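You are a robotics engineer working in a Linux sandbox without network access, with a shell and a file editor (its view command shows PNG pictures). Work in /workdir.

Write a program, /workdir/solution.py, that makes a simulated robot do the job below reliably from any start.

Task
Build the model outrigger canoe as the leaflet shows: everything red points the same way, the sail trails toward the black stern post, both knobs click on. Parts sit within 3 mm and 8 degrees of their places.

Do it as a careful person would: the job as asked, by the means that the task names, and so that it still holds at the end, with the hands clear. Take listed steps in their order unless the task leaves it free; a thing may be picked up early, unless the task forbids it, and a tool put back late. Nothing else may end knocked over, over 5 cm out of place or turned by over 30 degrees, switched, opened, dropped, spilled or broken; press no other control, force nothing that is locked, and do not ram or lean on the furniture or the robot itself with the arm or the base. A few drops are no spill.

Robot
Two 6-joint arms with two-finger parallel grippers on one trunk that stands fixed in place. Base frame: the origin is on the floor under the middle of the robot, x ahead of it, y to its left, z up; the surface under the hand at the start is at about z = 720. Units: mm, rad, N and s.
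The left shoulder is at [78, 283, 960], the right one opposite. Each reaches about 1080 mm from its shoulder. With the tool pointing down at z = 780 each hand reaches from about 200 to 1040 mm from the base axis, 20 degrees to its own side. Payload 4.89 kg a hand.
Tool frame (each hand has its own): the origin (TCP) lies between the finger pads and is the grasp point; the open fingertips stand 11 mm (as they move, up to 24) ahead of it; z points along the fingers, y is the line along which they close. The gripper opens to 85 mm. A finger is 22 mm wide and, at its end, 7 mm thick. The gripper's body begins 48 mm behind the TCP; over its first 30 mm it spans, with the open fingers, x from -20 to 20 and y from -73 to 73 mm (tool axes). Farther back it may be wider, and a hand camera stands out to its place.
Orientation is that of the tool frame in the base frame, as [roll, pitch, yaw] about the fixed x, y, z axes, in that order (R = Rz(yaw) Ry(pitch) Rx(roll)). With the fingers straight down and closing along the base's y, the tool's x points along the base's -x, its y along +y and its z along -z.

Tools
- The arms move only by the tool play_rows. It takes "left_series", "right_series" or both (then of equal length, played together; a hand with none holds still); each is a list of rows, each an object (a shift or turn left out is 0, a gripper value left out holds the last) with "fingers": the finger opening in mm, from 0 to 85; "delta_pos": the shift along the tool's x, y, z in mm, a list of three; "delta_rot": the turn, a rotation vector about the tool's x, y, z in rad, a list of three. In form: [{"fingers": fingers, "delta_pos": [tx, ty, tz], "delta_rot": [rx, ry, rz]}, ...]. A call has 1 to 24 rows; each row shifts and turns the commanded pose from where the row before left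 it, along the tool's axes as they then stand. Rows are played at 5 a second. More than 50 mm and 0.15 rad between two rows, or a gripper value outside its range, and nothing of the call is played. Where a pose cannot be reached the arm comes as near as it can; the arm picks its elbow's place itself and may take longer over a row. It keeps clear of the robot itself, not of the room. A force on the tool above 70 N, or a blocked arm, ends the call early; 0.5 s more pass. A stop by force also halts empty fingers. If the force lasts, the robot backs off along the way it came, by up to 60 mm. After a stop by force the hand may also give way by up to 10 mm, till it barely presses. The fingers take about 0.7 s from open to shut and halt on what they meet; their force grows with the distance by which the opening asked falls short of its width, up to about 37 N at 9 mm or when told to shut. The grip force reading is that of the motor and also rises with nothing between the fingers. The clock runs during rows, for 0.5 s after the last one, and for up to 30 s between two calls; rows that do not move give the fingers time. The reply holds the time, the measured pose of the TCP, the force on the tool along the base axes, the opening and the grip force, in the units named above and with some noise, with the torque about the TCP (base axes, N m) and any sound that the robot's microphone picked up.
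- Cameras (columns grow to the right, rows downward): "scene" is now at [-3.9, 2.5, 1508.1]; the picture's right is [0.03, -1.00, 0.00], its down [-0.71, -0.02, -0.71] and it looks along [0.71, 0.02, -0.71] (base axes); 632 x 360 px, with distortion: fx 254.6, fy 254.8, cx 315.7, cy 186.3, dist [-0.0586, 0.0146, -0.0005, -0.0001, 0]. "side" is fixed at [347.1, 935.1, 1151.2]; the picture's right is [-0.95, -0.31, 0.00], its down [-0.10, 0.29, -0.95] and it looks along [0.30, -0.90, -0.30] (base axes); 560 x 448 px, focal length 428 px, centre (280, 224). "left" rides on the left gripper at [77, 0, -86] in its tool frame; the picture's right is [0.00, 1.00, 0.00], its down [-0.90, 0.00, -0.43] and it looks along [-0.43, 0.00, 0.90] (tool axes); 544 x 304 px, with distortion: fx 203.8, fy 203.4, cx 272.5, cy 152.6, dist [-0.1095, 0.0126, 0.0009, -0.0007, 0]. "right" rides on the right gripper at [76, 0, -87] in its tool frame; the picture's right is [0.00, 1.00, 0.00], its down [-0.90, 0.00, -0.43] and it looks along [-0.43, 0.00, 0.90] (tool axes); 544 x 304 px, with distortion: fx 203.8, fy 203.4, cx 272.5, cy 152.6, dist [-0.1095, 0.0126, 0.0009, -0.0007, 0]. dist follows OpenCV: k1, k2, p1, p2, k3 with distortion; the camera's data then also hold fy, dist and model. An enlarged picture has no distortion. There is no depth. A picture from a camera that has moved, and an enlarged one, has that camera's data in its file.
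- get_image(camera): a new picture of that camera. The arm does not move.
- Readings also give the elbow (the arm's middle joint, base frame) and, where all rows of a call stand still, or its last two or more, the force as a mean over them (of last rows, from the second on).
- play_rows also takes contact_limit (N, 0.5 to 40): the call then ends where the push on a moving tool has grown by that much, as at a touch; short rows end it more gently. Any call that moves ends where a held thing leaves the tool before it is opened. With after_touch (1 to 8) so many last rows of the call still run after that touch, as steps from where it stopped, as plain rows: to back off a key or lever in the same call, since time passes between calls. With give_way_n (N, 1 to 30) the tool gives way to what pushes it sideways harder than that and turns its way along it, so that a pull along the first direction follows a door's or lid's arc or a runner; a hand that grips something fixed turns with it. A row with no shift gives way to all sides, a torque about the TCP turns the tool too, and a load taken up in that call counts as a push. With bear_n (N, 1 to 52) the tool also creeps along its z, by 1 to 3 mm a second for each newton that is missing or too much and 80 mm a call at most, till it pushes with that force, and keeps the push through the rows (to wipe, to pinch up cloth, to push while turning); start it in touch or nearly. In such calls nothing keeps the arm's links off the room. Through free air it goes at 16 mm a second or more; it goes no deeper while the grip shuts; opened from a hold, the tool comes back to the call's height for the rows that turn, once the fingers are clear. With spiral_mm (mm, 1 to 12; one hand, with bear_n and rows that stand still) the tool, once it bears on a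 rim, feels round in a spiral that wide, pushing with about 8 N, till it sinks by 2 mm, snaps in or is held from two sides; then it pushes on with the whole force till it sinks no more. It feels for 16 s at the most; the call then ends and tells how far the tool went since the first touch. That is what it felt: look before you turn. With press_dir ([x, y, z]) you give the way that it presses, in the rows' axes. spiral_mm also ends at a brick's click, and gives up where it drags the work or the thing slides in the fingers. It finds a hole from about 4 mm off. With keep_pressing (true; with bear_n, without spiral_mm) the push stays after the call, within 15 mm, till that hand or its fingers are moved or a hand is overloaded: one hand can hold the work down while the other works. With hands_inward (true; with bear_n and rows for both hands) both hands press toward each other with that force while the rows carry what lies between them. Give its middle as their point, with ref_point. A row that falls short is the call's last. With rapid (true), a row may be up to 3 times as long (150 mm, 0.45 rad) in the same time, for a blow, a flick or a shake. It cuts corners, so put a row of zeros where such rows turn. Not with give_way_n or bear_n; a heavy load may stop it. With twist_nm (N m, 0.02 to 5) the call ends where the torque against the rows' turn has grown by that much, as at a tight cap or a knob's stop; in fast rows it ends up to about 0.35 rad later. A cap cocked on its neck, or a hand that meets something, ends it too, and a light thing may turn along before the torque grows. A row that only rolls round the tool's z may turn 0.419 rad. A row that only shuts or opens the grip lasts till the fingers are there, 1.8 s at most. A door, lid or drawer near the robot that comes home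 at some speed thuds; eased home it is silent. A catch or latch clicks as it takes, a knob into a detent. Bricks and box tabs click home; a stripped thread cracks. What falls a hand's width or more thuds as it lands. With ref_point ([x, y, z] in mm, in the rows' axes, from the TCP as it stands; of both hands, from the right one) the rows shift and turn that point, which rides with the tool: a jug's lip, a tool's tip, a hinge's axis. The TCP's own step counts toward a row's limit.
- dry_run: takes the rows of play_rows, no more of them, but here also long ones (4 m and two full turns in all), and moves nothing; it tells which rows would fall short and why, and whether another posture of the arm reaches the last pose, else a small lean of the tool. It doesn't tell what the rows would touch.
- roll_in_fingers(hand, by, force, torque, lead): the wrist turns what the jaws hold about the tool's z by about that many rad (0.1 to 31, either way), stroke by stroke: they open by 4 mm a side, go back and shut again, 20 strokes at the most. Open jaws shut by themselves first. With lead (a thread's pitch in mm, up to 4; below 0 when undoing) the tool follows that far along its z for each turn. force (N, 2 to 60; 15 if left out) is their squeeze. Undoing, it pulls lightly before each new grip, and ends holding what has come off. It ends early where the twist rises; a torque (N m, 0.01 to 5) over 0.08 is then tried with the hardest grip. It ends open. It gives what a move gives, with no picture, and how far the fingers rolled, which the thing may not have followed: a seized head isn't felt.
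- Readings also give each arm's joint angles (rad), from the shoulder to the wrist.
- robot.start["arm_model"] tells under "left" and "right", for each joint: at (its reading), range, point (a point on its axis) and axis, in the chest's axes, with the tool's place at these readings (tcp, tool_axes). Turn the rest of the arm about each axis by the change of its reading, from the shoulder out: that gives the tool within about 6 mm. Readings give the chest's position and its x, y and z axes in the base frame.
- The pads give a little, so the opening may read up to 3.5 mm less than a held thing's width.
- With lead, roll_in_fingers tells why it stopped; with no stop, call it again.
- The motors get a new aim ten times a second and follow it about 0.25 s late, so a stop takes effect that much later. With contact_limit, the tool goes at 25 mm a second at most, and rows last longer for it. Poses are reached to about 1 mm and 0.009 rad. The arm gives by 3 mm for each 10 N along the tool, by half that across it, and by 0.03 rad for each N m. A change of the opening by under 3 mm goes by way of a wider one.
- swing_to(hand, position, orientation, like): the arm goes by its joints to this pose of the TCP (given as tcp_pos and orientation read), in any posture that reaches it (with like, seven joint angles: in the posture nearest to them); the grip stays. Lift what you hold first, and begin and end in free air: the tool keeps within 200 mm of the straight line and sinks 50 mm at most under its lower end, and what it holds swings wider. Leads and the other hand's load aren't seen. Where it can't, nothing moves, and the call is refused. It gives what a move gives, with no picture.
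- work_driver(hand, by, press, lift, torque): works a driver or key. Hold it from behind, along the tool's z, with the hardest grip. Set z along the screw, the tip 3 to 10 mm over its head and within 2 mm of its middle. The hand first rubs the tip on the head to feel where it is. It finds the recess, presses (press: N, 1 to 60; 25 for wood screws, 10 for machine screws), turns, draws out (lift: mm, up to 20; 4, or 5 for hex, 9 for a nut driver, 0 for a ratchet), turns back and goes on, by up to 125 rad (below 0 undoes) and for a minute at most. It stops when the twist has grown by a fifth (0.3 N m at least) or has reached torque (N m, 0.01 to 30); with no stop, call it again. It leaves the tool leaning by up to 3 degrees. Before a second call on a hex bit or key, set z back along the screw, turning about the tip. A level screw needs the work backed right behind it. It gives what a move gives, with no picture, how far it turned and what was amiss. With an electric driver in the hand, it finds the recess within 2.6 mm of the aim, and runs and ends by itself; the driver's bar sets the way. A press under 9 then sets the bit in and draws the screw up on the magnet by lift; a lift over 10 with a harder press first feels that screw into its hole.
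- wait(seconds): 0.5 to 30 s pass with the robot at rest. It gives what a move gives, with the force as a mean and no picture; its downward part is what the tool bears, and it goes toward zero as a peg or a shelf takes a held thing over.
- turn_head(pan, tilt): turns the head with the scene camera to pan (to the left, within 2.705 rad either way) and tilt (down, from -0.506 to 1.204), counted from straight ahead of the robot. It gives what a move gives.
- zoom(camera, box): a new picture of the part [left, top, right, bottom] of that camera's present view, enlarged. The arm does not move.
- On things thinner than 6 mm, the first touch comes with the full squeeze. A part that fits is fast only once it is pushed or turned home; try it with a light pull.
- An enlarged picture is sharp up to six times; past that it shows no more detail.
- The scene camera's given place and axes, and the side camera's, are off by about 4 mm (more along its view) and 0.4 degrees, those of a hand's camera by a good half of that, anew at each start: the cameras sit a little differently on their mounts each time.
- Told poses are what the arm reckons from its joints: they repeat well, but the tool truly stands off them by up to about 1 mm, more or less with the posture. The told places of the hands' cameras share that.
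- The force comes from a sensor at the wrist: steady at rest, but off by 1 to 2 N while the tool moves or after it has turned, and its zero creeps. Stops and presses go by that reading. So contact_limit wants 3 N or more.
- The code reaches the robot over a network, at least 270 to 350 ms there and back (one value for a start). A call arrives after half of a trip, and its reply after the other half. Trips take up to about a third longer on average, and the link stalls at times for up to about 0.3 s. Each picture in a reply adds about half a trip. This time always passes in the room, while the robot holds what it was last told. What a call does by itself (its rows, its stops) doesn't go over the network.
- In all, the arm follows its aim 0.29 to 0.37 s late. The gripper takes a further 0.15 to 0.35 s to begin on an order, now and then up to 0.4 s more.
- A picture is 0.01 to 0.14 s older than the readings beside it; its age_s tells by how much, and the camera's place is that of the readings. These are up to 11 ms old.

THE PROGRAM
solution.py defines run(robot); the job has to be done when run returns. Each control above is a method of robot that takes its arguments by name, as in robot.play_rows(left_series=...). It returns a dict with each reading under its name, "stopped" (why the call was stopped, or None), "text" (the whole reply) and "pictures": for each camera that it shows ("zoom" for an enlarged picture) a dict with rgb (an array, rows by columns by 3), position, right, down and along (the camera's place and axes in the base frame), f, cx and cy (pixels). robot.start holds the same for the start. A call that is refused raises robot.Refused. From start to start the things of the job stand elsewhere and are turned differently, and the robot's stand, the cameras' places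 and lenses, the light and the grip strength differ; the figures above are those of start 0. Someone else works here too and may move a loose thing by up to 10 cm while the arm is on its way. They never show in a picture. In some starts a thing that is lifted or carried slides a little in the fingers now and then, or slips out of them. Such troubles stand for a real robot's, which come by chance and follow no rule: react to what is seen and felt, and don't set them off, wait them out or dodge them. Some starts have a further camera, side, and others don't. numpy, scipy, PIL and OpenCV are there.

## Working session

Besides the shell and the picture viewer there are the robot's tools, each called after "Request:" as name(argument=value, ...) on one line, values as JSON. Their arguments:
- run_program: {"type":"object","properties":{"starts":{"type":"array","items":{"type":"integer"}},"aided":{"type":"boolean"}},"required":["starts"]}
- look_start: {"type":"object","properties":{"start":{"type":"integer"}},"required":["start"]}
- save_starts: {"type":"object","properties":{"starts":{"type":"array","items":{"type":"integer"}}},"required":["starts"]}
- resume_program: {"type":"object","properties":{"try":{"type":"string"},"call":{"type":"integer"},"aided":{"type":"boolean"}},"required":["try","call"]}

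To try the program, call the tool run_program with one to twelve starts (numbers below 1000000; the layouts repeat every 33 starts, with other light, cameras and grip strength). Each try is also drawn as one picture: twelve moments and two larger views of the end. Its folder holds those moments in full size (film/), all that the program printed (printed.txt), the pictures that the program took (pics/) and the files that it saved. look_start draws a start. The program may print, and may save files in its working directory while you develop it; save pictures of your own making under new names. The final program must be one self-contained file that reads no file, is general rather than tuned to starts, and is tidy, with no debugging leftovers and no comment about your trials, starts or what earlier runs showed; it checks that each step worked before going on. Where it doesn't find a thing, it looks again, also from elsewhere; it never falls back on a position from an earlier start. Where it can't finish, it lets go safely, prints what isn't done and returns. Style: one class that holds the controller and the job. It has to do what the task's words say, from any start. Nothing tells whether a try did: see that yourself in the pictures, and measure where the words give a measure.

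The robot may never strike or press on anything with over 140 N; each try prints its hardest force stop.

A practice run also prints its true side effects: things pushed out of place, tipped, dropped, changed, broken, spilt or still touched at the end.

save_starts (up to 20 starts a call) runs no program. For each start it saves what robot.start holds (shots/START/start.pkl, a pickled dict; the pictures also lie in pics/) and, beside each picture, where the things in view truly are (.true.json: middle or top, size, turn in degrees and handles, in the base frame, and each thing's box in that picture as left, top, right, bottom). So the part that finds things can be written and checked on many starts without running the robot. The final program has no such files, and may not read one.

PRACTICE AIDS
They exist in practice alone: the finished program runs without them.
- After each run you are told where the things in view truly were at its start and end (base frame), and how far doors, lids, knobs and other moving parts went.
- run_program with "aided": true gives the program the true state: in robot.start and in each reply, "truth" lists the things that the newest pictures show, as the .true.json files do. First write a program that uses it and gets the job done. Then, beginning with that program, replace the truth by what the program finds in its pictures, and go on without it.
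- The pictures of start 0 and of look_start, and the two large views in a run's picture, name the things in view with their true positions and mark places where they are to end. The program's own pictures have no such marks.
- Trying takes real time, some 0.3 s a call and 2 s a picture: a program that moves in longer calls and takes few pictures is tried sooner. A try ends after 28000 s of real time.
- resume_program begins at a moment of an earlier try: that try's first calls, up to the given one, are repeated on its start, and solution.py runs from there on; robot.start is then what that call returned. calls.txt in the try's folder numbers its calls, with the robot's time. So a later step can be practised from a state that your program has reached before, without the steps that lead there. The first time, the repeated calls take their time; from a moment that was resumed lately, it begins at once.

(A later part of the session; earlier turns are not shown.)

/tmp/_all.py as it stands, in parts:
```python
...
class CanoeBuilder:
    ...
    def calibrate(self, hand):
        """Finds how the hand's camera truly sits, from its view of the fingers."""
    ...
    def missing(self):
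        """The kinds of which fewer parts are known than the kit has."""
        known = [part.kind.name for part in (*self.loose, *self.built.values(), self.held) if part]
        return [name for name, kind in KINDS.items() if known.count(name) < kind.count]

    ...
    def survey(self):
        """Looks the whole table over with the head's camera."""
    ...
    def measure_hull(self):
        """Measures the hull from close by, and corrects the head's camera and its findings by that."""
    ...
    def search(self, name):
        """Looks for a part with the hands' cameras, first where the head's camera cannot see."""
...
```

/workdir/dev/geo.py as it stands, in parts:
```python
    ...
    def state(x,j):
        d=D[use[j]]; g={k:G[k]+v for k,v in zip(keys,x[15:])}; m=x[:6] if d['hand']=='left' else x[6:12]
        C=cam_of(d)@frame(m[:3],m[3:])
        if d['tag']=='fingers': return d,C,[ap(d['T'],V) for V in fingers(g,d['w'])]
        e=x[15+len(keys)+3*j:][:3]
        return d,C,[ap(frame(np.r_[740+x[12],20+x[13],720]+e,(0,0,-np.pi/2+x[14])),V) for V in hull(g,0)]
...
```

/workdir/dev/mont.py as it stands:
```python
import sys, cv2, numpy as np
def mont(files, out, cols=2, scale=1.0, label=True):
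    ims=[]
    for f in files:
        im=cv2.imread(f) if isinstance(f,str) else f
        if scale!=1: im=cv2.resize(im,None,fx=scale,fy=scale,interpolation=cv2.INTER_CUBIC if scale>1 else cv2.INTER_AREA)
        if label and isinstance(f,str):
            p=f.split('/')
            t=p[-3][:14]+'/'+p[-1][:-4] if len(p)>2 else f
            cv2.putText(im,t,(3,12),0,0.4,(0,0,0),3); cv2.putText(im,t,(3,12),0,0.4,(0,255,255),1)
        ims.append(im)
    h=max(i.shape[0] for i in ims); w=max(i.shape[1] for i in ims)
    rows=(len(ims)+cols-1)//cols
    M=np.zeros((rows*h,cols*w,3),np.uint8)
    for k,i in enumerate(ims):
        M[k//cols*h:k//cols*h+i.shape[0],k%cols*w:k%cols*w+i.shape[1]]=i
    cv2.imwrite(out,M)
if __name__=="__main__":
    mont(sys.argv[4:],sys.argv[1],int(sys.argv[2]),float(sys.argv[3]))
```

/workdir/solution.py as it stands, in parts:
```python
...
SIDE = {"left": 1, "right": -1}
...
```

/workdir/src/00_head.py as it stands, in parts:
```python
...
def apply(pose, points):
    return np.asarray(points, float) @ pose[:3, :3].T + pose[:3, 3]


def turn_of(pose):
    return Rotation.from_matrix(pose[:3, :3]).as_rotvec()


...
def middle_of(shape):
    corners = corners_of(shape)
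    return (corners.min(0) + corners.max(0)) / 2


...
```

```bash
cd /workdir && cat src/21_find.py dev/off.py; cat solution.py
```

```text
    @staticmethod
    def told_pose(picture):
        return axes_frame(picture["position"], np.array(picture["down"]), np.array(picture["along"]))

    def look(self, camera, points, margin=1.15):
        """An enlarged view from this camera that just takes in these points."""
        lens = self.lenses[camera]
        told = self.tool(camera) @ self.mount[camera] if camera in SIDE else self.told_pose(lens)
        local = apply(inv(told @ self.trim[camera]), points)
        flat = np.clip(local[:, :2] / np.maximum(local[:, 2:], 10), (-1.2, -0.8), (1.2, 0.8))
        (k1, k2), square = lens.get("dist", (0, 0))[:2], (flat ** 2).sum(1, keepdims=True)
        pixels = flat * (1 + k1 * square + k2 * square ** 2) * lens["f"] + (lens["cx"], lens["cy"])
        size = np.array(lens["rgb"].shape[1::-1])
        half = size / 2 * np.clip((np.ptp(pixels, axis=0) / size).max() * margin, 1 / 6, 0.85)
        middle = np.clip((pixels.min(0) + pixels.max(0)) / 2, half, size - half)
        reply = self.robot.zoom(camera=camera, box=np.r_[middle - half, middle + half].round(1).tolist())
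        picture = reply["pictures"]["zoom"]
        view = self.make_view(picture, self.told_pose(picture) @ self.trim[camera])
        for hand in SIDE:
            if hand == camera or norm(self.tool(hand)[:3, 3] - told[:3, 3]) < 300:
                view.blinds.append((finger_shape(self.opening(hand)), self.tool(hand)))
        return view

    def calibrate(self, hand):
        """Finds how the hand's camera truly sits, from its view of the fingers."""
        self.travel(hand, axes_frame((470, 220 * SIDE[hand], self.table + 270), Y, np.array([-0.2, 0, -1])))
        for width in (80, 60, 70):
            self.set_fingers(hand, width)
            fingers, tool = finger_shape(self.opening(hand)), self.tool(hand)
            view = self.look(hand, apply(tool, corners_of(fingers[:2])), 1.05)
            view.blinds = []
            found = self.fit([view], fingers[:2], tool, [2.5] * 3 + [0.003] * 3, [(fingers[2:], tool)], view.pose)
            if found.support > 0.6:
                self.trim[hand] = self.trim[hand] @ inv(view.pose) @ tool @ inv(found.pose) @ view.pose
                return
        raise RuntimeError(f"the {hand} camera does not show the fingers")

    # ------------------------------------------------------------ finding things

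    def votes(self, view):
        """How much each pixel looks pale, red, brown and dark, against the table around it."""
        if view.votes is None:
            distance = norm(self.on_level(view, view.size / 2, self.table)[0] - view.pose[:3, 3])
            shrink = np.clip(distance / view.f / 4, 0.03, 0.6)
            small = cv2.resize(view.tint, None, fx=shrink, fy=shrink, interpolation=cv2.INTER_AREA)
            light = small[small[..., 0] >= np.percentile(small[..., 0], 80) - 1.5]
            usual = np.r_[np.median(light[:, 0]), np.percentile(light[:, 1:], 35, axis=0)]
            plain = (abs(small - usual)[..., 1:] < (0.45, 0.25)).all(2) & (small[..., 0] > usual[0] - 1.1)
            nearest = ndimage.distance_transform_edt(~plain, return_distances=False, return_indices=True)
            gain = np.array([40, 120, 120], np.float32)
            ground = np.clip(small[tuple(nearest)] * gain + 128, 0, 255).astype(np.uint8)
            ground = cv2.medianBlur(np.pad(ground, ((12, 12), (12, 12), (0, 0)), "symmetric"), 25)[12:-12, 12:-12]
            ground = cv2.resize((ground - np.float32(127.5)) / gain, tuple(view.size))
            ground[..., 0] = np.maximum(ground[..., 0], usual[0] - 0.3)
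            light, yellow, red = cv2.split(cv2.GaussianBlur(view.tint - ground, (0, 0), 0.8))

            def ramp(value, low, high):
                return np.clip((value - low) / (high - low), 0, 1)

            ruddy, scarlet = ramp(red - 0.3 * yellow, 0.12, 0.22), ramp(red - 0.4 * yellow, 0.62, 0.85)
            pale = ramp(yellow, 0.09, 0.22) * (1 - ruddy)
            view.votes = cv2.merge([pale, scarlet, ruddy - scarlet, ramp(-light, 0.6, 1.2) * (1 - ruddy - pale)])
        return view.votes

    def paint(self, view, bodies, origin, size, shrink=1.0):
        """Draws the colours of (shape, pose) bodies as the view should show them."""
        canvas = np.zeros((size[1], size[0]), np.uint8)
        for shape, pose in bodies:
            for piece in sorted(shape, key=lambda piece: (piece.colour != DARK, -np.prod(piece.high - piece.low))):
                pixels = (self.project(view, apply(pose, piece.points)) - origin) * shrink
                polygon = cv2.convexHull(np.rint(np.clip(pixels, -4000, 4000) * 8).astype(np.int32))
                cv2.fillConvexPoly(canvas, polygon, int(piece.colour), shift=3)
        return canvas

    def propose(self, view, shape, poses, slack, known=None):
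        """Slides each pose by up to slack, to where the colours suit it; (merit, pose), best first."""
        centre = apply(poses[0], middle_of(shape))
        scale = view.f / norm(centre - view.pose[:3, 3])
        drawn = np.concatenate([self.project(view, apply(pose, corners_of(shape))) for pose in poses])
        shrink = min(1.5, max(56 / np.ptp(drawn, axis=0).max(), 0.35 / scale))
        origin, play = drawn.min(0), int(slack * scale * shrink) + 1
        size = (np.ptp(drawn, axis=0) * shrink).astype(int) + 2
        votes = self.votes(view)
        merits = 1.2 * votes + 0.6 * votes[..., :3].sum(2, keepdims=True) + 0.3 * votes[..., 3:] - 0.8
        if known is not None:
            merits[known] = -0.05
        window = cv2.warpAffine(merits, np.c_[np.eye(2) * shrink, play - origin * shrink], tuple(size + 2 * play),
                                borderValue=(-0.05,) * 4)
        layers = np.zeros((len(TINT), 4), np.float32)
        layers[[PALE, RED, BROWN, DARK, BLACK], [0, 1, 2, 3, 3]] = 1
        results = []
        for pose in poses:
            template = layers[self.paint(view, [(shape, pose)], origin, size, shrink)]
            _, merit, _, corner = cv2.minMaxLoc(cv2.matchTemplate(window, template, cv2.TM_CCORR))
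            middle = apply(pose, middle_of(shape))
            moved = self.on_level(view, self.project(view, middle) + (np.array(corner) - play) / shrink, middle[2])
            results.append((merit / (scale * shrink) ** 2, frame(moved[0] - middle) @ pose))
        return sorted(results, key=lambda result: -result[0])

    def check(self, view, shape, pose, spread, others, pivot=None):
        """Fits a shape, and adds how much of it is in sight and how well edges and colours agree."""
        found = self.fit([view], shape, pose, spread, others, pivot)
        found.seen, found.belief = 0.0, 0.0
        drawn = self.project(view, apply(found.pose, corners_of(shape)))
        pixels = np.array(list(product(*np.linspace(drawn.min(0), drawn.max(0), 40).T)))
        depth, colour, _ = self.trace(view, pixels, [(shape, found.pose)])
        own = colour != TABLE
        pixels, depth, colour = pixels[own], depth[own], colour[own]
        shown = (((pixels > 0) & (pixels < view.size - 1)).all(1)
                 & (self.trace(view, pixels, [*others, *view.blinds])[0] > depth - 1))
        if shown.any():
            column, row = np.rint(pixels[shown]).astype(int).T
            agreement = self.votes(view)[row, column, np.minimum(colour[shown], DARK) - 1].mean()
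            found.seen, found.belief = shown.mean(), found.support * min(1.0, 0.3 + 1.4 * agreement)
        return found

    def ground_under(self, point):
        """The height of the table, stand or block under a point."""
        for name, slab in (("hull", HULL[1]), ("block", BLOCK[0])):
            if name in self.fixtures:
                local = apply(inv(self.fixtures[name]), point)[:2]
                if (local > slab.low[:2]).all() and (local < slab.high[:2]).all():
                    return self.table + slab.high[2]
        return self.table

    def blobs(self, view, mask, least):
        """(area, place, extent) of the patches in a mask that are larger than least, largest first."""
        _, _, stats, middles = cv2.connectedComponentsWithStats(mask.astype(np.uint8))
        places = self.on_level(view, middles[1:], self.table + 12)
        scales = norm(places - view.pose[:3, 3], axis=1) / view.f
        found = zip(stats[1:, 4] * scales ** 2, places, stats[1:, 2:4].max(1) * scales)
        return sorted((blob for blob in found if blob[0] > least), key=lambda blob: -blob[0])

    def discover(self, view, names):
        """Adds parts of these kinds for the coloured patches that nothing known accounts for."""
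        votes, tried = self.votes(view), []
        scale = view.f / norm(self.on_level(view, view.size / 2, self.table)[0] - view.pose[:3, 3])
        brush = np.ones((2 * int(1.5 * scale) + 3,) * 2, np.uint8)
        coloured = votes[..., :4 if "stern post" in names else 3].sum(2) > 0.5
        coloured = cv2.morphologyEx(coloured.astype(np.uint8), cv2.MORPH_OPEN, brush[1:-1, 1:-1])
        for _ in range(14):
            covered = self.bodies() + self.keep_out() + view.blinds
            known = cv2.dilate(self.paint(view, covered, 0, view.size), brush) > 0
            blobs = [blob for blob in self.blobs(view, coloured & ~known, 50)
                     if (abs(apply(inv(self.fixtures["hull"]), blob[1])[:2] - (50, -60)) < (560, 440)).all()
                     and all(norm(blob[1] - place) > 8 for place in tried)]
            if not blobs:
                return
            area, place, extent = blobs[0]
            tried.append(place)
            ground, guesses = frame((*place[:2], self.ground_under(place))), []
            for kind in (KINDS[name] for name in names):
                length = np.ptp(corners_of(kind.shape), axis=0).max()
                for number, rest in enumerate(kind.rests):
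                    turns = spins(1 if len(kind.same) > 2 and abs(rest[2, 2]) > 0.9 else 24 + int(length / 6))
                    ranked = self.propose(view, kind.shape, [ground @ turn @ rest for turn in turns],
                                          max(extent, length) / 2 + 5, known)
                    guesses += [(merit * (0.9 if number else 1), kind, pose) for merit, pose in ranked[:2]]
            guesses.sort(key=lambda guess: -guess[0])
            best, choice = 0, None
            for merit, kind, pose in guesses[:5]:
                if merit > max(0.7 * guesses[0][0], 40):
                    found = self.check(view, kind.shape, pose, (2, 2, 0.5, 0.02, 0.02, 0.08), self.bodies())
                    if found.belief > 0.45 and found.seen > 0.3 and found.belief * merit > best:
                        best = found.belief * merit
                        choice = SimpleNamespace(kind=kind, pose=found.pose, belief=found.belief * found.seen)
            if choice:
                self.loose.append(choice)

    def missing(self):
        """The kinds of which fewer parts are known than the kit has."""
        known = [part.kind.name for part in (*self.loose, *self.built.values(), self.held) if part]
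        return [name for name, kind in KINDS.items() if known.count(name) < kind.count]

    def forget(self, part):
        self.loose = [other for other in self.loose if other is not part]

    def observe(self, view, spread=3.0):
        """Brings what is known about the things in this view up to date."""
        for name, pose in list(self.fixtures.items()):
            if name != "hull":
                found = self.fit([view], FIXTURES[name], pose, (spread, spread, 0.3, 1e-3, 1e-3, 0.01),
                                 self.bodies(name))
                if found.support > 0.5 and found.count > 120:
                    self.fixtures[name] = found.pose
        lost = set()
        for part in list(self.loose):
            found = self.check(view, part.kind.shape, part.pose, (spread, spread, 0.5, 0.02, 0.02, 0.04),
                               self.bodies(part))
            if found.seen > 0.4 and found.belief < 0.33:
                self.forget(part)
                lost.add(part.kind.name)
            elif found.seen > 0.4:
                part.pose, part.belief = found.pose, found.belief * found.seen
        built = [part.kind.name for part in self.built.values()]
        alike = [name for name in ("float", "boom", "seat", "strut", "knob", "prow board")
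                 if built.count(name) < KINDS[name].count]
        self.discover(view, sorted({*alike, *lost, *self.missing()}))

    def find_fixture(self, view, name, shape, places, turns):
        """Looks for a large thing around these places; tells whether it was found."""
        guesses = []
        for place in places:
            ground = frame((*place[:2], self.table))
            poses = [ground @ turn @ frame(-middle_of(shape) * (1, 1, 0)) for turn in turns]
            pose = self.propose(view, shape, poses, 130)[0][1]
            guesses.append(self.propose(view, shape, [pose @ frame(turn=Z * turn) for turn in (-0.08, 0, 0.08)], 25)[0])
        fits = [self.check(view, shape, pose, (6, 6, 0.1, 1e-3, 1e-3, 0.05), self.bodies(name))
                for _, pose in sorted(guesses, key=lambda guess: -guess[0])[:3]]
        best = max(fits, key=lambda found: found.belief * found.seen, default=None)
        if best is None or best.belief < 0.35:
            return False
        self.move_fixture(name, best.pose)
        return True

    def move_fixture(self, name, pose):
        if name == "hull":
            for part in self.built.values():
                part.pose = pose @ inv(self.fixtures[name]) @ part.pose
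        self.fixtures[name] = pose

    def overview(self):
        """Finds the hull, the parts block, the leaflet and the rack with the head's camera."""
        for pan in (0.0, 0.3, -0.3):
            self.state = self.robot.turn_head(pan=pan, tilt=0.8)
            self.lenses["scene"] = self.robot.get_image(camera="scene")["pictures"]["scene"]
            field = [(600, 600, self.table), (600, -650, self.table), (1100, 0, self.table + 250)]
            view = self.look("scene", apply(frame(turn=Z * pan), field), 1.0)
            votes = self.votes(view)
            brush = np.ones((7, 7), np.uint8)
            brown, dark = ([place for _, place, _ in self.blobs(
                view, cv2.morphologyEx((layer > 0.5).astype(np.uint8), cv2.MORPH_OPEN, brush), 1500)
                if 400 < place[0] < 1200] for layer in (votes[..., 1] + votes[..., 2], votes[..., 1:].sum(2)))
            if self.find_fixture(view, "hull", HULL, brown[:4], spins(36)):
                break
        else:
            raise RuntimeError("the hull is not to be seen")
        hull = self.fixtures["hull"]
        upright = [solid(piece.colour, piece.points + place) for name, place in IN_BLOCK[:3]
                   if name in self.missing() for piece in SHAPES[name]]
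        beside = [place for place in dark if norm(place - hull[:3, 3]) > 180]
        self.find_fixture(view, "block", BLOCK + upright, beside[:5] + [apply(hull, (-320, -40, 0))], spins(36))
        self.find_fixture(view, "rack", RACK, [place for place in beside if apply(inv(hull), place)[0] > 0][:3],
                          [frame(turn=turn_of(hull) + Z * turn) for turn in (-0.3, -0.15, 0, 0.15, 0.3)])
        fits = [self.fit([view], LEAFLET, hull @ frame((x, y, 0)), (14, 14, 0.1, 1e-3, 1e-3, 0.04),
                         self.bodies("leaflet")) for x in (-50, 0, 50) for y in (90, 135, 180)]
        self.fixtures["leaflet"] = max(fits, key=lambda found: found.support).pose

    def survey(self):
        """Looks the whole table over with the head's camera."""
        for hand in SIDE:
            self.park(hand)
        self.loose = [part for part in self.loose if self.ground_under(part.pose[:3, 3]) < self.table + 20]
        self.overview()
        tiles = [self.look("scene", apply(self.fixtures["hull"], list(product((x - 260, x + 260), ys, [0]))), 1.0)
                 for ys in ((-130, 400), (-400, -60)) for x in (-280, 30, 340)]
        for name, place in IN_BLOCK:
            if "block" in self.fixtures and name in self.missing():
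                found = max((self.check(tile, SHAPES[name], self.fixtures["block"] @ frame(place),
                                        (2, 2, 0.3, 0.02, 0.02, 0.05), self.bodies()) for tile in tiles),
                            key=lambda found: found.belief * found.seen)
                if found.belief > 0.35:
                    self.loose.append(SimpleNamespace(kind=KINDS[name], pose=found.pose, belief=found.belief))
        for tile in tiles:
            self.observe(tile)

    def peer(self, point, distance, hands=SIDE, without=None):
        """Brings a hand's camera to where it has a clear view of a point; tells which hand."""
        ways = [(0, 0), *product((0.25, 0.5, 0.75, 1.0), np.arange(12) * np.pi / 6)]
        slants = np.array([slant for slant, _ in ways])
        outward = np.array([(np.sin(s) * np.cos(a), np.sin(s) * np.sin(a), np.cos(s)) for s, a in ways])
        steps = np.arange(30, distance, 8)
        open_view = gap_to_bodies(point + outward[:, None] * steps[:, None], np.ones(len(steps)),
                                  self.bodies(without), np.full(len(ways), float(ROOMY)))
        cameras = np.array([axes_frame(point + way * distance * far, Y, -way) @ spin @ frame(turn=X * -0.12)
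                            for way in outward for far in (1, 1.4) for spin in spins(12)])
        demerits = np.repeat(4 * slants + 0.5 * (ROOMY - open_view), 24) + np.tile(np.repeat((0, 2), 12), len(ways))
        choices = []
        for hand in hands:
            tools = cameras @ inv(self.mount[hand])
            joints, good = joints_for(hand, tools)
            good[good] = self.room(hand, joints[good], self.load_balls(hand)) >= ROOMY
            effort = 0.6 * norm((joints - self.joints(hand)) * JOINT_COST, axis=1)
            effort += norm(point - arm_root(hand)) / 50 + self.random.uniform(0, 0.5, len(tools))
            choices += [(demerits[i] + effort[i], hand, tools[i]) for i in np.flatnonzero(good)]
        if not choices:
            raise RuntimeError("no camera can be brought to look there")
        _, hand, tool = min(choices, key=lambda choice: choice[0])
        self.park(OTHER[hand])
        self.travel(hand, tool)
        return hand

    def inspect(self, point, radius, without=None):
        """Takes a close look at the table around a point."""
        hand = self.peer(point, 110 + radius, without=without)
        self.observe(self.look(hand, [point + radius * spin[:3, 0] for spin in spins(12)], 1.0))

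    def measure_hull(self):
        """Measures the hull from close by, and corrects the head's camera and its findings by that."""
        for _ in range(3):
            rough = self.fixtures["hull"]
            hand = self.peer(apply(rough, (0, -45, DECK)), 230)
            view = self.look(hand, apply(rough, corners_of(HULL)), 1.05)
            found = self.check(view, HULL, rough, (8, 8, 3, 1e-4, 1e-4, 0.02), self.bodies("hull"))
            if found.belief > 0.4:
                break
        else:
            raise RuntimeError("the hull cannot be measured")
        change, head = found.pose @ inv(rough), self.told_pose(self.lenses["scene"])
        self.trim["scene"] = inv(head) @ change @ head @ self.trim["scene"]
        self.fixtures = {name: change @ pose for name, pose in self.fixtures.items()}
        for part in self.loose:
            part.pose = change @ part.pose
        self.table = found.pose[2, 3]

    def search(self, name):
        """Looks for a part with the hands' cameras, first where the head's camera cannot see."""
        spots = apply(self.fixtures["hull"], list(product(range(-450, 460, 30), range(-330, 340, 30), [8])))
        eye = np.array(self.lenses["scene"]["position"])
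        sight = spots[:, None] + unit(eye - spots)[:, None] * np.arange(0, 380, 8)[:, None]
        hidden = gap_to_bodies(sight, np.full(sight.shape[1], 8), self.bodies(), np.ones(len(spots))) < 0
        taken = gap_to_bodies(sight[:, :1], [7], [(LEAFLET, self.fixtures["leaflet"])], np.ones(len(spots))) < 0
        promise = np.where(hidden, 1.0, 0.03) * ~taken
        promise[[self.ground_under(spot) > self.table for spot in spots]] *= 0.2
        near = cdist(spots, spots) < 110
        while name in self.missing() and (near @ promise).max() > 0.25:
            best = (near @ promise * ~taken).argmax()
            promise[near[best]] = 0
            try:
                self.inspect(spots[best], 130)
            except RuntimeError as trouble:
                print(f"while looking for the {name}: {trouble}")
"offline helpers: load the fragments as class Builder"
import glob,pickle,sys,time,os
sys.path.insert(0,'/workdir/dev')
from mont import mont
_src=''.join(open(f).read() for f in sorted(glob.glob('/workdir/src/*.py')))
if 'class CanoeBuilder' not in _src: _src=open('/workdir/src/00_head.py').read()+'class CanoeBuilder:\n'+''.join(open(f).read() for f in sorted(glob.glob('/workdir/src/2*.py')))
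open('/tmp/_all.py','w').write(_src); exec(compile(_src,'/tmp/_all.py','exec'))
np.set_printoptions(suppress=True,precision=2,linewidth=200)
def bare():
    b=CanoeBuilder.__new__(CanoeBuilder); b.random=np.random.default_rng(0); return b
def told(p): return axes_frame(p['position'],np.array(p['down']),np.array(p['along']))
NAMES={'outrigger float':'float','boom knob':'knob','canoe seat':'seat'}
def true_pose(t):
    n=NAMES.get(t['name'],t['name']); sh={'canoe hull':HULL,'parts block':BLOCK,'leaflet':LEAFLET,'plug rack':RACK}.get(n) or SHAPES.get(n)
    if sh is None: return n,None,[]
    R=frame(t['centre'],Z*np.radians(t['yaw'])); m=frame(-middle_of(sh))
    if t['tilt']>60: return n,sh,[R@frame(turn=a*np.pi/2)@m for a in (X,-X,Y)]
    return n,sh,[R@frame(turn=Y*np.radians(t['tilt'])*(-1 if n=='sail' else 1))@m]
def draw(b,view,items,scale=2,crop=True,size=None,text=None):
    im=cv2.resize((view.level[:,:,::-1]**.8*255).astype(np.uint8),None,fx=scale,fy=scale,interpolation=cv2.INTER_CUBIC); A=[]
    for k,(sh,T) in enumerate(items):
        px=b.outline(view,sh,T,items[:k]+items[k+1:])[1]; px=np.rint((px+.5)*scale-.5).astype(int); A.append(px)
        im[px[:,1],px[:,0]]=(0,255,0) if k==0 else (255,128,0)
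    if crop and len(A[0]):
        lo=np.maximum(A[0].min(0)-25,0); hi=A[0].max(0)+25; im=im[lo[1]:hi[1],lo[0]:hi[0]].copy()
    if size:
        k=min(size[0]/im.shape[1],size[1]/im.shape[0])
        if abs(k-1)>.15 and scale==2: return draw(b,view,items,min(2*k,6)*1.001,crop,size,text)
        im=im[:size[1],:size[0]].copy()
    if text: cv2.putText(im,text,(2,12),0,.42,(0,0,0),3); cv2.putText(im,text,(2,12),0,.42,(0,255,255),1)
    return im
import numpy as np, cv2, time, os, pickle
from scipy.spatial.transform import Rotation as Rot
def down(yaw=0.0, tilt=0.0):
    return Rot.from_euler("z", yaw).as_matrix() @ np.diag([-1.0, 1, -1]) @ Rot.from_euler("y", tilt).as_matrix()
class B:
    def __init__(s, robot):
        s.r = robot; s.st = robot.start; s.log=[]; s.n=0
    def pose(s, h):
        return np.array(s.st[h+"_tcp_pos"], float), Rot.from_euler("xyz", s.st[h+"_orientation"]).as_matrix()
    def call(s, name, **kw):
        t=time.time()
        r = getattr(s.r, name)(**kw); s.n+=1
        if "left_tcp_pos" in r: s.st = r
        s.log.append((s.n,name,{k:v for k,v in r.items() if k not in("pictures",)}))
        return r
    def move(s, h, p, R=None, fingers=None, step=40, **kw):
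        p0, R0 = s.pose(h)
        R = R0 if R is None else R
        p = np.array(p, float)
        rv = Rot.from_matrix(R0.T @ R).as_rotvec()
        n = int(max(1, np.ceil(np.linalg.norm(p-p0)/step), np.ceil(np.linalg.norm(rv)/0.14)))
        rows = []
        for i in range(n):
            Ri = R0 @ Rot.from_rotvec(rv*i/n).as_matrix()
            row = {"delta_pos": (Ri.T @ (p-p0)/n).tolist(), "delta_rot": (rv/n).tolist()}
            if fingers is not None: row["fingers"] = fingers
            rows.append(row)
        for i in range(0, n, 24):
            r = s.call("play_rows", **{h+"_series": rows[i:i+24]}, **kw)
            if r["stopped"]: print("stopped", r["stopped"]); break
        p1, R1 = s.pose(h)

        return r
    def zoom_at(s, h, P, k):
        p, R = s.pose(h)
        c = p + R @ np.array([76.5, 0, -86.5])
        d = R.T @ (np.array(P, float) - c)
        x, y, z = d[1], -0.9026*d[0]-0.4305*d[2], -0.4305*d[0]+0.9026*d[2]
        pic = s.r.start["pictures"][h]
        x /= z; y /= z; r2 = x*x+y*y; k1,k2 = pic["dist"][:2]
        g = 1+k1*r2+k2*r2*r2
        u, v = pic["cx"]+pic["f"]*x*g, pic["cy"]+pic["fy"]*y*g
        w, hh = 544/k/2, 304/k/2
        u = np.clip(u, w, 544-w); v = np.clip(v, hh, 304-hh)
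        r = s.call("zoom", camera=h, box=[float(u-w), float(v-hh), float(u+w), float(v+hh)])

        return r
import numpy as np, cv2, time, os, pickle
from scipy.spatial.transform import Rotation
SIDE = {"left": 1, "right": -1}
UP = np.array([0., 0., 1.])
def unit(v):
    v=np.asarray(v,float); return v/np.maximum(np.linalg.norm(v,axis=-1,keepdims=True),1e-9)
def frame(p=(0,0,0), r=(0,0,0)):
    T=np.eye(4); T[:3,3]=p; T[:3,:3]=Rotation.from_rotvec(r).as_matrix(); return T
def fk(hand,q):
    s=SIDE[hand]; q=np.atleast_2d(q); c=[q[:,i:i+1] for i in range(6)]
    h=-s*c[0]; e=np.hstack([np.cos(h),np.sin(h),0*h]); n=np.cross(UP,e)
    base=np.array([60,420*s,960.])+0*e
    el=base+425*(e*np.sin(c[1])+UP*np.cos(c[1])); w1=el+392*(e*np.sin(c[1]+c[2])+UP*np.cos(c[1]+c[2]))
    ph=c[1]+c[2]-c[3]; a=e*np.cos(ph)-UP*np.sin(ph); th=s*(c[4]-np.pi/2)
    z=np.cross(n,a)*np.cos(th)+n*np.sin(th)
    x=-a*np.cos(c[5])+s*np.cross(z,a)*np.sin(c[5])
    T=np.tile(np.eye(4),(len(q),1,1)); T[:,:3,0]=x; T[:,:3,1]=np.cross(z,x); T[:,:3,2]=z
    T[:,:3,3]=w1-134*s*n+100*a+242*z
    return T
def ik(hand,T):
    s=SIDE[hand]; T=T.reshape(-1,4,4); x,z=T[:,:3,0],T[:,:3,2]
    W=T[:,:3,3]-242*z-[60,420*s,960]
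    h=np.arctan2(W[:,1],W[:,0])+s*np.arcsin(134/np.maximum(np.hypot(W[:,0],W[:,1]),134))
    e=np.stack([np.cos(h),np.sin(h),0*h],1); n=np.cross(UP,e); a=unit(np.cross(z,n))
    w=W-100*a; r=(w*e).sum(1); cs=(r*r+w[:,2]**2-425**2-392**2)/(2*425*392)
    q3=np.arccos(np.clip(cs,-1,1)); q2=np.arctan2(r,w[:,2])-np.arctan2(392*np.sin(q3),425+392*np.cos(q3))
    q4=q2+q3-np.arctan2(-a[:,2],(a*e).sum(1)); q5=np.pi/2+s*np.arcsin((z*n).sum(1))
    q6=np.arctan2(s*(x*np.cross(z,a)).sum(1),-(x*a).sum(1))
    return np.stack([-s*h,q2,q3,q4,q5,q6],1)
def campose(P,az,el,dist,roll=0):
    "tool pose whose camera looks at P from direction (az, elevation el), fingers on the far/lower side"
    d=-np.array([np.cos(el)*np.cos(az),np.cos(el)*np.sin(az),np.sin(el)])
    right=np.array([np.sin(az),-np.cos(az),0]); dn=np.cross(d,right)
    C=np.eye(4); C[:3,:3]=np.c_[right,dn,d]; C[:3,3]=np.array(P)-dist*d
    C=C@frame(r=(0,0,roll))
    M=np.eye(4); M[:3,:3]=np.c_[[0,1,0],[-.9026,0,-.4305],[-.4305,0,.9026]]; M[:3,3]=[75.7,0,-86.6]
    return C@np.linalg.inv(M)
def run(robot):
    b = B(robot); out=[]; truth=robot.start["truth"]
    def keep(tag,h,r):
        T=None
        if h in SIDE:
            p,R=b.pose(h); T=frame(p); T[:3,:3]=R
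        out.append(dict(tag=tag,hand=h,T=T,w=b.st.get(h+"_grip_width"),pic=list(r["pictures"].values())[0],truth=r.get("truth"),truth0=truth))
    for h in SIDE: b.move(h,[480,SIDE[h]*640,1030],down(SIDE[h]*0.5))
    b.call("turn_head",pan=0,tilt=0.85)
    r=b.call("get_image",camera="scene"); keep("scene","scene",r); pic=r["pictures"]["scene"]
    for x,y in ((-.28,-.1),(.28,-.1),(-.34,.2),(.34,.2)):
        w=.32 if y<0 else .38
        keep("tile","scene",b.call("zoom",camera="scene",box=[pic["cx"]+pic["f"]*(x-w),pic["cy"]+pic["f"]*(y-w*.55),pic["cx"]+pic["f"]*(x+w),pic["cy"]+pic["f"]*(y+w*.55)]))
    for h in SIDE:
        b.move(h,[430,SIDE[h]*200,950],down(0,0.4))
        for w in (80,20):
            b.call("play_rows",**{h+"_series":[{"fingers":w},{},{}]})
            p,R=b.pose(h); keep("fingers",h,b.zoom_at(h,p+R[:,2]*10,2.3 if w>50 else 5))
        b.move(h,[720,SIDE[h]*200,1040],down(0,-0.1),fingers=85)
        keep("wide",h,b.zoom_at(h,[720,SIDE[h]*200,720],1.3))
        for t in truth:
            n=t["name"]
            if n in (("outrigger float","boom","canoe seat","boom knob") if h=="right" else ("strut","prow board","stern post")):
                keep(n,h,b.zoom_at(h,t["centre"],{"outrigger float":2,"boom":3}.get(n,5)))
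        b.move(h,[480,SIDE[h]*640,1030])
    pickle.dump(out,open("cap.pkl","wb"))
```

View /workdir/start0/pics/000_scene.png

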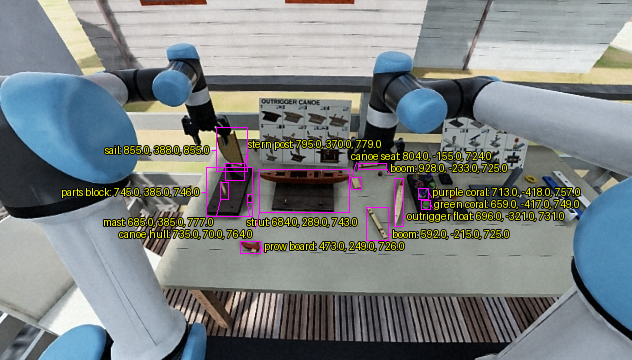

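```bash
cd /workdir && ls shots/0 shots/0/pics runs/007_start1 runs/007_start1/pics | head -80; cat shots/0/pics/000_scene.true.json | head -c 3500; cat dev/mont.py; cat runs/007_start1/calls.txt | head -20
```

```text
runs/007_start1:
calls.txt
cap.pkl
film
film.png
pics
printed.txt
solution.py

runs/007_start1/pics:
000_left.json
000_left.png
000_right.json
000_right.png
000_scene.json
000_scene.png
000_side.json
000_side.png
005_scene.json
005_scene.png
006_zoom.json
006_zoom.png
007_zoom.json
007_zoom.png
008_zoom.json
008_zoom.png
009_zoom.json
009_zoom.png
013_zoom.json
013_zoom.png
016_zoom.json
016_zoom.png
018_zoom.json
018_zoom.png
019_zoom.json
019_zoom.png
020_zoom.json
020_zoom.png
021_zoom.json
021_zoom.png
027_zoom.json
027_zoom.png
030_zoom.json
030_zoom.png
032_zoom.json
032_zoom.png
033_zoom.json
033_zoom.png
034_zoom.json
034_zoom.png
035_zoom.json
035_zoom.png
037_zoom.json
037_zoom.png
038_zoom.json
038_zoom.png
039_zoom.json
039_zoom.png

shots/0:
pics
start.pkl

shots/0/pics:
000_left.json
000_left.png
000_left.true.json
000_right.json
000_right.png
000_right.true.json
000_scene.json
000_scene.png
000_scene.true.json
000_side.json
000_side.png
000_side.true.json
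{"time_s": 0.0, "things": [{"name": "outrigger float", "centre": [696.0, -321.0, 731.0], "size": [270.0, 25.0, 22.0], "yaw": -18.0, "tilt": 0, "foot_top_z": [720.0, 742.0], "box": [394, 178, 403, 226]}, {"name": "strut", "centre": [1023.0, 332.0, 743.0], "size": [15.0, 15.0, 46.0], "yaw": -69.0, "tilt": 0, "foot_top_z": [720.0, 766.0]}, {"name": "boom", "centre": [928.0, -233.0, 725.0], "size": [14.0, 155.0, 10.0], "yaw": -170.0, "tilt": 0, "foot_top_z": [720.0, 730.0], "box": [358, 163, 386, 169]}, {"name": "strut", "centre": [684.0, 289.0, 743.0], "size": [15.0, 15.0, 46.0], "yaw": -62.0, "tilt": 0, "foot_top_z": [720.0, 766.0], "box": [247, 194, 252, 202]}, {"name": "boom", "centre": [592.0, -215.0, 725.0], "size": [14.0, 155.0, 10.0], "yaw": -72.0, "tilt": 0, "foot_top_z": [720.0, 730.0], "box": [366, 207, 388, 240]}, {"name": "canoe seat", "centre": [804.0, -155.0, 724.0], "size": [30.0, 62.0, 9.0], "yaw": 102.0, "tilt": 0, "foot_top_z": [720.0, 729.0], "box": [351, 177, 361, 189]}, {"name": "prow board", "centre": [473.0, 249.0, 726.0], "size": [76.0, 13.0, 45.0], "yaw": 79.0, "tilt": 89, "foot_top_z": [719.0, 733.0], "box": [240, 241, 260, 253]}, {"name": "stern post", "centre": [795.0, 370.0, 779.0], "size": [58.0, 14.0, 98.0], "yaw": -90.0, "tilt": 0, "foot_top_z": [730.0, 828.0], "box": [225, 163, 244, 180]}, {"name": "mast", "centre": [685.0, 385.0, 777.0], "size": [10.0, 10.0, 105.0], "yaw": -90.0, "tilt": 0, "foot_top_z": [725.0, 830.0], "box": [220, 182, 228, 199]}, {"name": "sail", "centre": [855.0, 388.0, 855.0], "size": [97.0, 18.0, 229.0], "yaw": -90.0, "tilt": 2, "foot_top_z": [739.0, 971.0], "box": [216, 127, 247, 171]}, {"name": "boom knob", "centre": [865.0, -88.0, 728.0], "size": [19.0, 19.0, 17.0], "yaw": 19.0, "tilt": 0, "foot_top_z": [720.0, 737.0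]}, {"name": "boom knob", "centre": [867.0, -272.0, 728.0], "size": [19.0, 19.0, 17.0], "yaw": -44.0, "tilt": 0, "foot_top_z": [720.0, 737.0]}, {"name": "parts block", "centre": [745.0, 385.0, 746.0], "size": [130.0, 270.0, 52.0], "yaw": -90.0, "tilt": 0, "foot_top_z": [720.0, 772.0], "box": [206, 167, 252, 216]}, {"name": "canoe hull", "centre": [735.0, 70.0, 764.0], "size": [380.0, 190.0, 89.0], "yaw": -90.0, "tilt": 0, "foot_top_z": [720.0, 809.0], "box": [259, 169, 349, 212]}, {"name": "green coral", "centre": [659.0, -417.0, 749.0], "size": [28.0, 28.0, 46.0], "yaw": -90.0, "tilt": 0, "foot_top_z": [726.0, 772.0], "box": [421, 200, 430, 209]}, {"name": "purple coral", "centre": [713.0, -418.0, 757.0], "size": [31.0, 28.0, 61.0], "yaw": -90.0, "tilt": 0, "foot_top_z": [726.0, 787.0], "box": [418, 188, 428, 199]}]}import sys, cv2, numpy as np
def mont(files, out, cols=2, scale=1.0, label=True):
    ims=[]
    for f in files:
        im=cv2.imread(f) if isinstance(f,str) else f
        if scale!=1: im=cv2.resize(im,None,fx=scale,fy=scale,interpolation=cv2.INTER_CUBIC if scale>1 else cv2.INTER_AREA)
        if label and isinstance(f,str):
            p=f.split('/')
            t=p[-3][:14]+'/'+p[-1][:-4] if len(p)>2 else f
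            cv2.putText(im,t,(3,12),0,0.4,(0,0,0),3); cv2.putText(im,t,(3,12),0,0.4,(0,255,255),1)
        ims.append(im)
    h=max(i.shape[0] for i in ims); w=max(i.shape[1] for i in ims)
    rows=(len(ims)+cols-1)//cols
    M=np.zeros((rows*h,cols*w,3),np.uint8)
    for k,i in enumerate(ims):
        M[k//cols*h:k//cols*h+i.shape[0],k%cols*w:k%cols*w+i.shape[1]]=i
    cv2.imwrite(out,M)
if __name__=="__main__":
    mont(sys.argv[4:],sys.argv[1],int(sys.argv[2]),float(sys.argv[3]))
1 2.7 s play_rows
2 6.4 s play_rows
3 7.8 s turn_head
4 8.1 s get_image
5 8.7 s zoom
6 9.2 s zoom
7 9.7 s zoom
8 10.3 s zoom
9 13.9 s play_rows
10 15.7 s play_rows
11 16.1 s zoom
12 18.9 s play_rows
13 19.2 s zoom
14 22.0 s play_rows
15 22.4 s zoom
16 22.9 s zoom
17 23.4 s zoom
18 23.9 s zoom
19 27.8 s play_rows
20 31.2 s play_rows
```

```bash
cd /workdir && cat > dev/build.py <<'EOF'
"python3 dev/build.py [extra.py ...]  -> solution.py (no argument: the clean program)"
import glob,sys
src=''.join(open(f).read() for f in sorted(glob.glob('/workdir/src/*.py')))
for f in sys.argv[1:]: src+='\n\n'+open(f).read()
compile(src,'solution.py','exec')
open('/workdir/solution.py','w').write(src)
print(len(src.splitlines()),'lines')
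EOF
cat > dev/dbg.py <<'EOF'
# ================= debugging aids (development builds only)
import pickle, time, os, traceback
np.set_printoptions(suppress=True, precision=1, linewidth=200)
NAMES = {'outrigger float': 'float', 'boom knob': 'knob', 'canoe seat': 'seat', 'canoe hull': 'hull', 'parts block': 'block', 'plug rack': 'rack'}
LOG = None
def log(*a):
    global LOG
    LOG = LOG or open('log.txt', 'w')
    print(*a, file=LOG, flush=True)

class Proxy:
    def __init__(s, robot):
        s.r, s.start, s.Refused, s.n = robot, robot.start, robot.Refused, 0
        s.truth = robot.start.get('truth') or []; s.truth0 = s.truth; s.t = 0; s.pic = None
    def __getattr__(s, name):
        def call(**kw):
            r = getattr(s.r, name)(**kw); s.n += 1
            s.t = r.get('time_s', s.t)
            if r.get('pictures'):
                s.pic = list(r['pictures'].values())[0]
                s.truth = r.get('truth') or []
            if r.get('stopped'): log(f'  [{s.n}] stopped:', r['stopped'])
            for k in r:
                if 'sound' in k or 'heard' in k or 'went' in k or 'microphone' in k: log(f'  [{s.n}]', k, r[k])
            if 'reach' in r.get('text', ''): log(f'  [{s.n}] TEXT', r['text'][:300])
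            with open('texts.txt', 'a') as f: print(f'--- {s.n} {name}', {k: v for k, v in kw.items() if 'series' not in k}, '\n' + r.get('text', ''), file=f)
            return r
        return call

class Debug(CanoeBuilder):
    def __init__(self, robot):
        super().__init__(Proxy(robot)); os.makedirs('v', exist_ok=True)
    def world(self):
        pack = lambda p: p and {k: (v.name if k == 'kind' else v) for k, v in vars(p).items()}
        return dict(state={k: v for k, v in self.state.items() if k != 'pictures'}, aim=dict(self.aim), mount=self.mount, trim=dict(self.trim), table=self.table,
                    fixtures=dict(self.fixtures), loose=[pack(p) for p in self.loose], built={k: pack(p) for k, p in self.built.items()}, held=pack(self.held),
                    lenses={c: {k: (v if k != 'rgb' else v.shape) for k, v in l.items()} for c, l in self.lenses.items()})
    def look(self, camera, points, margin=1.15):
        view = super().look(camera, points, margin)
        view.n = self.robot.n
        pic = {k: v for k, v in self.robot.pic.items() if k != 'rgb'}
        pickle.dump(dict(camera=camera, pic=pic, pose=view.pose, world=self.world(), truth=self.robot.truth, truth0=self.robot.truth0,
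                         stack=[f.name for f in traceback.extract_stack()[-6:-1]]), open(f'v/{view.n:03d}.pkl', 'wb'))
        return view
    def error(self, name, shape, pose, truth):
        c = apply(pose, middle_of(shape))
        d = [c - t['centre'] for t in truth if NAMES.get(t['name'], t['name']) == name]
        return min(d, key=norm) if d else None
    def report(self, tag, truth=None):
        truth = truth or self.robot.truth0
        log(f'[{self.robot.n}] t={self.robot.t:.0f} cpu={time.process_time():.0f}', tag, 'missing', self.missing())
        for name, pose in self.fixtures.items():
            log('   ', name, pose[:3, 3], np.degrees(turn_of(pose)), 'err', self.error(name, FIXTURES[name], pose, truth))
        for p in self.loose:
            log('   ', p.kind.name, apply(p.pose, middle_of(p.kind.shape)), 'up', p.pose[2, :3], 'b %.2f' % p.belief, 'err', self.error(p.kind.name, p.kind.shape, p.pose, truth))
EOF
cat > dev/t_survey.py <<'EOF'
def run(robot):
    b = Debug(robot)
    try:
        b.survey(); b.report('survey')
        for hand in SIDE:
            b.calibrate(hand); log('trim', hand, b.trim[hand][:3, 3], np.degrees(turn_of(b.trim[hand])))
        b.measure_hull(); b.report('hull')
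        for name in b.missing():
            b.search(name); b.report('search ' + name)
        errs = [b.error(p.kind.name, p.kind.shape, p.pose, b.robot.truth0) for p in b.loose]
        print('n', len(b.loose), 'missing', b.missing(), 'errs', sorted(round(norm(e)) for e in errs if e is not None))
    except Exception:
        log(traceback.format_exc()); print(traceback.format_exc()[-400:])
EOF
python3 dev/build.py dev/dbg.py dev/t_survey.py
```

```text
1165 lines
```

Request:
run_program(starts=[0,1,3,14], aided=true)

```text
start 0: the program ran to its end; ended at 254 s after 68 calls; force stops 0; side effects: none; picture: runs/008_start0/film.png
truly, at the start (base frame, mm): outrigger float middle [696.0, -321.0, 731.0], turned -18.0 degrees; strut middle [1023.0, 332.0, 743.0], turned -69.0 degrees; boom middle [928.0, -233.0, 725.0], turned -170.0 degrees; strut middle [684.0, 289.0, 743.0], turned -62.0 degrees; boom middle [592.0, -215.0, 725.0], turned -72.0 degrees; canoe seat middle [804.0, -155.0, 724.0], turned 102.0 degrees; prow board middle [473.0, 249.0, 726.0], turned 79.0 degrees; stern post middle [795.0, 370.0, 779.0], turned -90.0 degrees; mast middle [685.0, 385.0, 777.0], turned -90.0 degrees; sail middle [855.0, 388.0, 855.0], turned -90.0 degrees; boom knob middle [865.0, -88.0, 728.0], turned 19.0 degrees; boom knob middle [867.0, -272.0, 728.0], turned -44.0 degrees; parts block middle [745.0, 385.0, 746.0], turned -90.0 degrees; canoe hull middle [735.0, 70.0, 764.0], turned -90.0 degrees; green coral middle [659.0, -417.0, 749.0], turned -90.0 degrees; purple coral middle [713.0, -418.0, 757.0], turned -90.0 degrees
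truly, at the end (base frame, mm): outrigger float middle [696.0, -321.0, 731.0], turned -18.0 degrees; strut middle [1023.0, 332.0, 743.0], turned -69.0 degrees; boom middle [928.0, -233.0, 725.0], turned -170.0 degrees; strut middle [684.0, 289.0, 743.0], turned -62.0 degrees; boom middle [592.0, -215.0, 725.0], turned -72.0 degrees; canoe seat middle [804.0, -155.0, 724.0], turned 102.0 degrees; prow board middle [473.0, 249.0, 726.0], turned 79.0 degrees; stern post middle [795.0, 370.0, 779.0], turned -90.0 degrees; mast middle [685.0, 385.0, 777.0], turned -90.0 degrees; sail middle [855.0, 388.0, 855.0], turned -90.0 degrees; boom knob middle [865.0, -88.0, 728.0], turned 19.0 degrees; boom knob middle [867.0, -272.0, 728.0], turned -44.0 degrees; parts block middle [745.0, 385.0, 746.0], turned -90.0 degrees; ballast weight middle [640.0, -565.0, 728.0], turned -90.0 degrees; pink coral middle [659.0, -473.0, 753.0], turned -90.0 degrees; green coral middle [659.0, -417.0, 749.0], turned -90.0 degrees
n 10 missing ['strut', 'mast'] errs [1, 2, 2, 2, 2, 2, 4, 4, 6, 7]

start 1: the program ran to its end; ended at 112 s after 26 calls; force stops 0; side effects: none; picture: runs/008_start1/film.png
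truly, at the start (base frame, mm): outrigger float middle [931.0, -310.0, 731.0], turned -158.0 degrees; boom middle [625.0, -165.0, 725.0], turned 100.0 degrees; strut middle [611.0, -46.0, 743.0], turned 175.0 degrees; boom middle [639.0, -286.0, 725.0], turned 105.0 degrees; canoe seat middle [750.0, -176.0, 724.0], turned -141.0 degrees; prow board middle [534.0, 316.0, 726.0], turned 42.0 degrees; stern post middle [816.0, 354.0, 779.0], turned -81.0 degrees; mast middle [705.0, 352.0, 777.0], turned -81.0 degrees; sail middle [873.0, 382.0, 855.0], turned -81.0 degrees; boom knob middle [816.0, -206.0, 728.0], turned 84.0 degrees; boom knob middle [870.0, -22.0, 728.0], turned 68.0 degrees; parts block middle [765.0, 361.0, 746.0], turned -81.0 degrees; green coral middle [659.0, -417.0, 749.0], turned -90.0 degrees; canoe hull middle [735.0, 70.0, 764.0], turned -90.0 degrees; purple coral middle [713.0, -418.0, 757.0], turned -90.0 degrees; pink coral middle [659.0, -473.0, 753.0], turned -90.0 degrees
truly, at the end (base frame, mm): outrigger float middle [931.0, -310.0, 731.0], turned -158.0 degrees; strut middle [884.0, 123.0, 743.0], turned -130.0 degrees; boom middle [625.0, -165.0, 725.0], turned 100.0 degrees; strut middle [611.0, -46.0, 743.0], turned 175.0 degrees; boom middle [639.0, -286.0, 725.0], turned 105.0 degrees; canoe seat middle [750.0, -176.0, 724.0], turned -141.0 degrees; prow board middle [534.0, 316.0, 726.0], turned 42.0 degrees; stern post middle [816.0, 354.0, 779.0], turned -81.0 degrees; mast middle [705.0, 352.0, 777.0], turned -81.0 degrees; sail middle [873.0, 382.0, 855.0], turned -81.0 degrees; boom knob middle [816.0, -206.0, 728.0], turned 84.0 degrees; boom knob middle [870.0, -22.0, 728.0], turned 68.0 degrees; canoe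 hull middle [735.0, 70.0, 764.0], turned -90.0 degrees; leaflet middle [1025.0, 81.0, 853.0], turned -89.0 degrees; ballast weight middle [640.0, -565.0, 728.0], turned -90.0 degrees; pink coral middle [659.0, -473.0, 753.0], turned -90.0 degrees
n 15 missing [] errs [1, 1, 1, 1, 2, 2, 2, 2, 3, 4, 4, 315, 321, 406, 413]

start 3: the program ran to its end; ended at 71 s after 22 calls; force stops 0; side effects: none; picture: runs/008_start3/film.png
truly, at the start (base frame, mm): outrigger float middle [1046.0, -343.0, 731.0], turned 113.0 degrees; strut middle [1006.0, 300.0, 743.0], turned -121.0 degrees; boom middle [597.0, -180.0, 725.0], turned -91.0 degrees; strut middle [625.0, 61.0, 743.0], turned -116.0 degrees; boom middle [755.0, -309.0, 725.0], turned 88.0 degrees; canoe seat middle [858.0, -234.0, 724.0], turned 92.0 degrees; prow board middle [547.0, 241.0, 726.0], turned 124.0 degrees; stern post middle [845.0, 320.0, 779.0], turned -90.0 degrees; mast middle [735.0, 335.0, 777.0], turned -90.0 degrees; sail middle [905.0, 338.0, 855.0], turned -90.0 degrees; boom knob middle [914.0, -129.0, 728.0], turned -136.0 degrees; boom knob middle [861.0, -309.0, 728.0], turned 106.0 degrees; parts block middle [795.0, 335.0, 746.0], turned -90.0 degrees; green coral middle [709.0, -467.0, 749.0], turned -90.0 degrees; purple coral middle [763.0, -468.0, 757.0], turned -90.0 degrees
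truly, at the end (base frame, mm): outrigger float middle [1046.0, -343.0, 731.0], turned 113.0 degrees; strut middle [1006.0, 300.0, 743.0], turned -121.0 degrees; boom middle [597.0, -180.0, 725.0], turned -91.0 degrees; strut middle [625.0, 61.0, 743.0], turned -116.0 degrees; boom middle [755.0, -309.0, 725.0], turned 88.0 degrees; canoe seat middle [858.0, -234.0, 724.0], turned 92.0 degrees; prow board middle [547.0, 241.0, 726.0], turned 124.0 degrees; stern post middle [845.0, 320.0, 779.0], turned -90.0 degrees; mast middle [735.0, 335.0, 777.0], turned -90.0 degrees; sail middle [905.0, 338.0, 855.0], turned -90.0 degrees; boom knob middle [914.0, -129.0, 728.0], turned -136.0 degrees; boom knob middle [861.0, -309.0, 728.0], turned 106.0 degrees; parts block middle [795.0, 335.0, 746.0], turned -90.0 degrees; pink coral middle [709.0, -523.0, 753.0], turned -90.0 degrees; ballast weight middle [690.0, -615.0, 728.0], turned -90.0 degrees; green coral middle [709.0, -467.0, 749.0], turned -90.0 degrees
n 12 missing [] errs [2, 2, 2, 2, 2, 2, 3, 3, 4, 4, 5, 651]

start 14: the program ran to its end; ended at 71 s after 22 calls; force stops 0; side effects: none; picture: runs/008_start14/film.png
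truly, at the start (base frame, mm): outrigger float middle [748.0, -353.0, 731.0], turned -1.0 degrees; strut middle [593.0, 271.0, 727.0], turned -168.0 degrees; boom middle [813.0, -209.0, 725.0], turned -86.0 degrees; strut middle [658.0, 150.0, 743.0], turned -77.0 degrees; boom middle [869.0, -270.0, 725.0], turned 105.0 degrees; canoe seat middle [1041.0, -283.0, 724.0], turned -12.0 degrees; prow board middle [869.0, 294.0, 734.0], turned -149.0 degrees; stern post middle [746.0, 344.0, 779.0], turned -90.0 degrees; mast middle [636.0, 359.0, 777.0], turned -90.0 degrees; sail middle [806.0, 362.0, 855.0], turned -90.0 degrees; boom knob middle [975.0, -358.0, 728.0], turned -109.0 degrees; boom knob middle [653.0, -423.0, 728.0], turned -10.0 degrees; parts block middle [696.0, 359.0, 746.0], turned -90.0 degrees; canoe hull middle [785.0, 20.0, 764.0], turned -90.0 degrees
truly, at the end (base frame, mm): outrigger float middle [748.0, -353.0, 731.0], turned -1.0 degrees; strut middle [593.0, 271.0, 727.0], turned -168.0 degrees; boom middle [813.0, -209.0, 725.0], turned -86.0 degrees; strut middle [658.0, 150.0, 743.0], turned -77.0 degrees; boom middle [869.0, -270.0, 725.0], turned 105.0 degrees; canoe seat middle [1041.0, -283.0, 724.0], turned -12.0 degrees; prow board middle [869.0, 294.0, 734.0], turned -149.0 degrees; stern post middle [746.0, 344.0, 779.0], turned -90.0 degrees; mast middle [636.0, 359.0, 777.0], turned -90.0 degrees; sail middle [806.0, 362.0, 855.0], turned -90.0 degrees; boom knob middle [975.0, -358.0, 728.0], turned -109.0 degrees; boom knob middle [653.0, -423.0, 728.0], turned -10.0 degrees; parts block middle [696.0, 359.0, 746.0], turned -90.0 degrees; pink coral middle [709.0, -523.0, 753.0], turned -90.0 degrees; ballast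 weight middle [690.0, -615.0, 728.0], turned -90.0 degrees; green coral middle [709.0, -467.0, 749.0], turned -90.0 degrees
n 18 missing [] errs [2, 3, 3, 3, 3, 3, 4, 4, 4, 5, 5, 5, 169, 177, 635, 685, 688, 1044]
```

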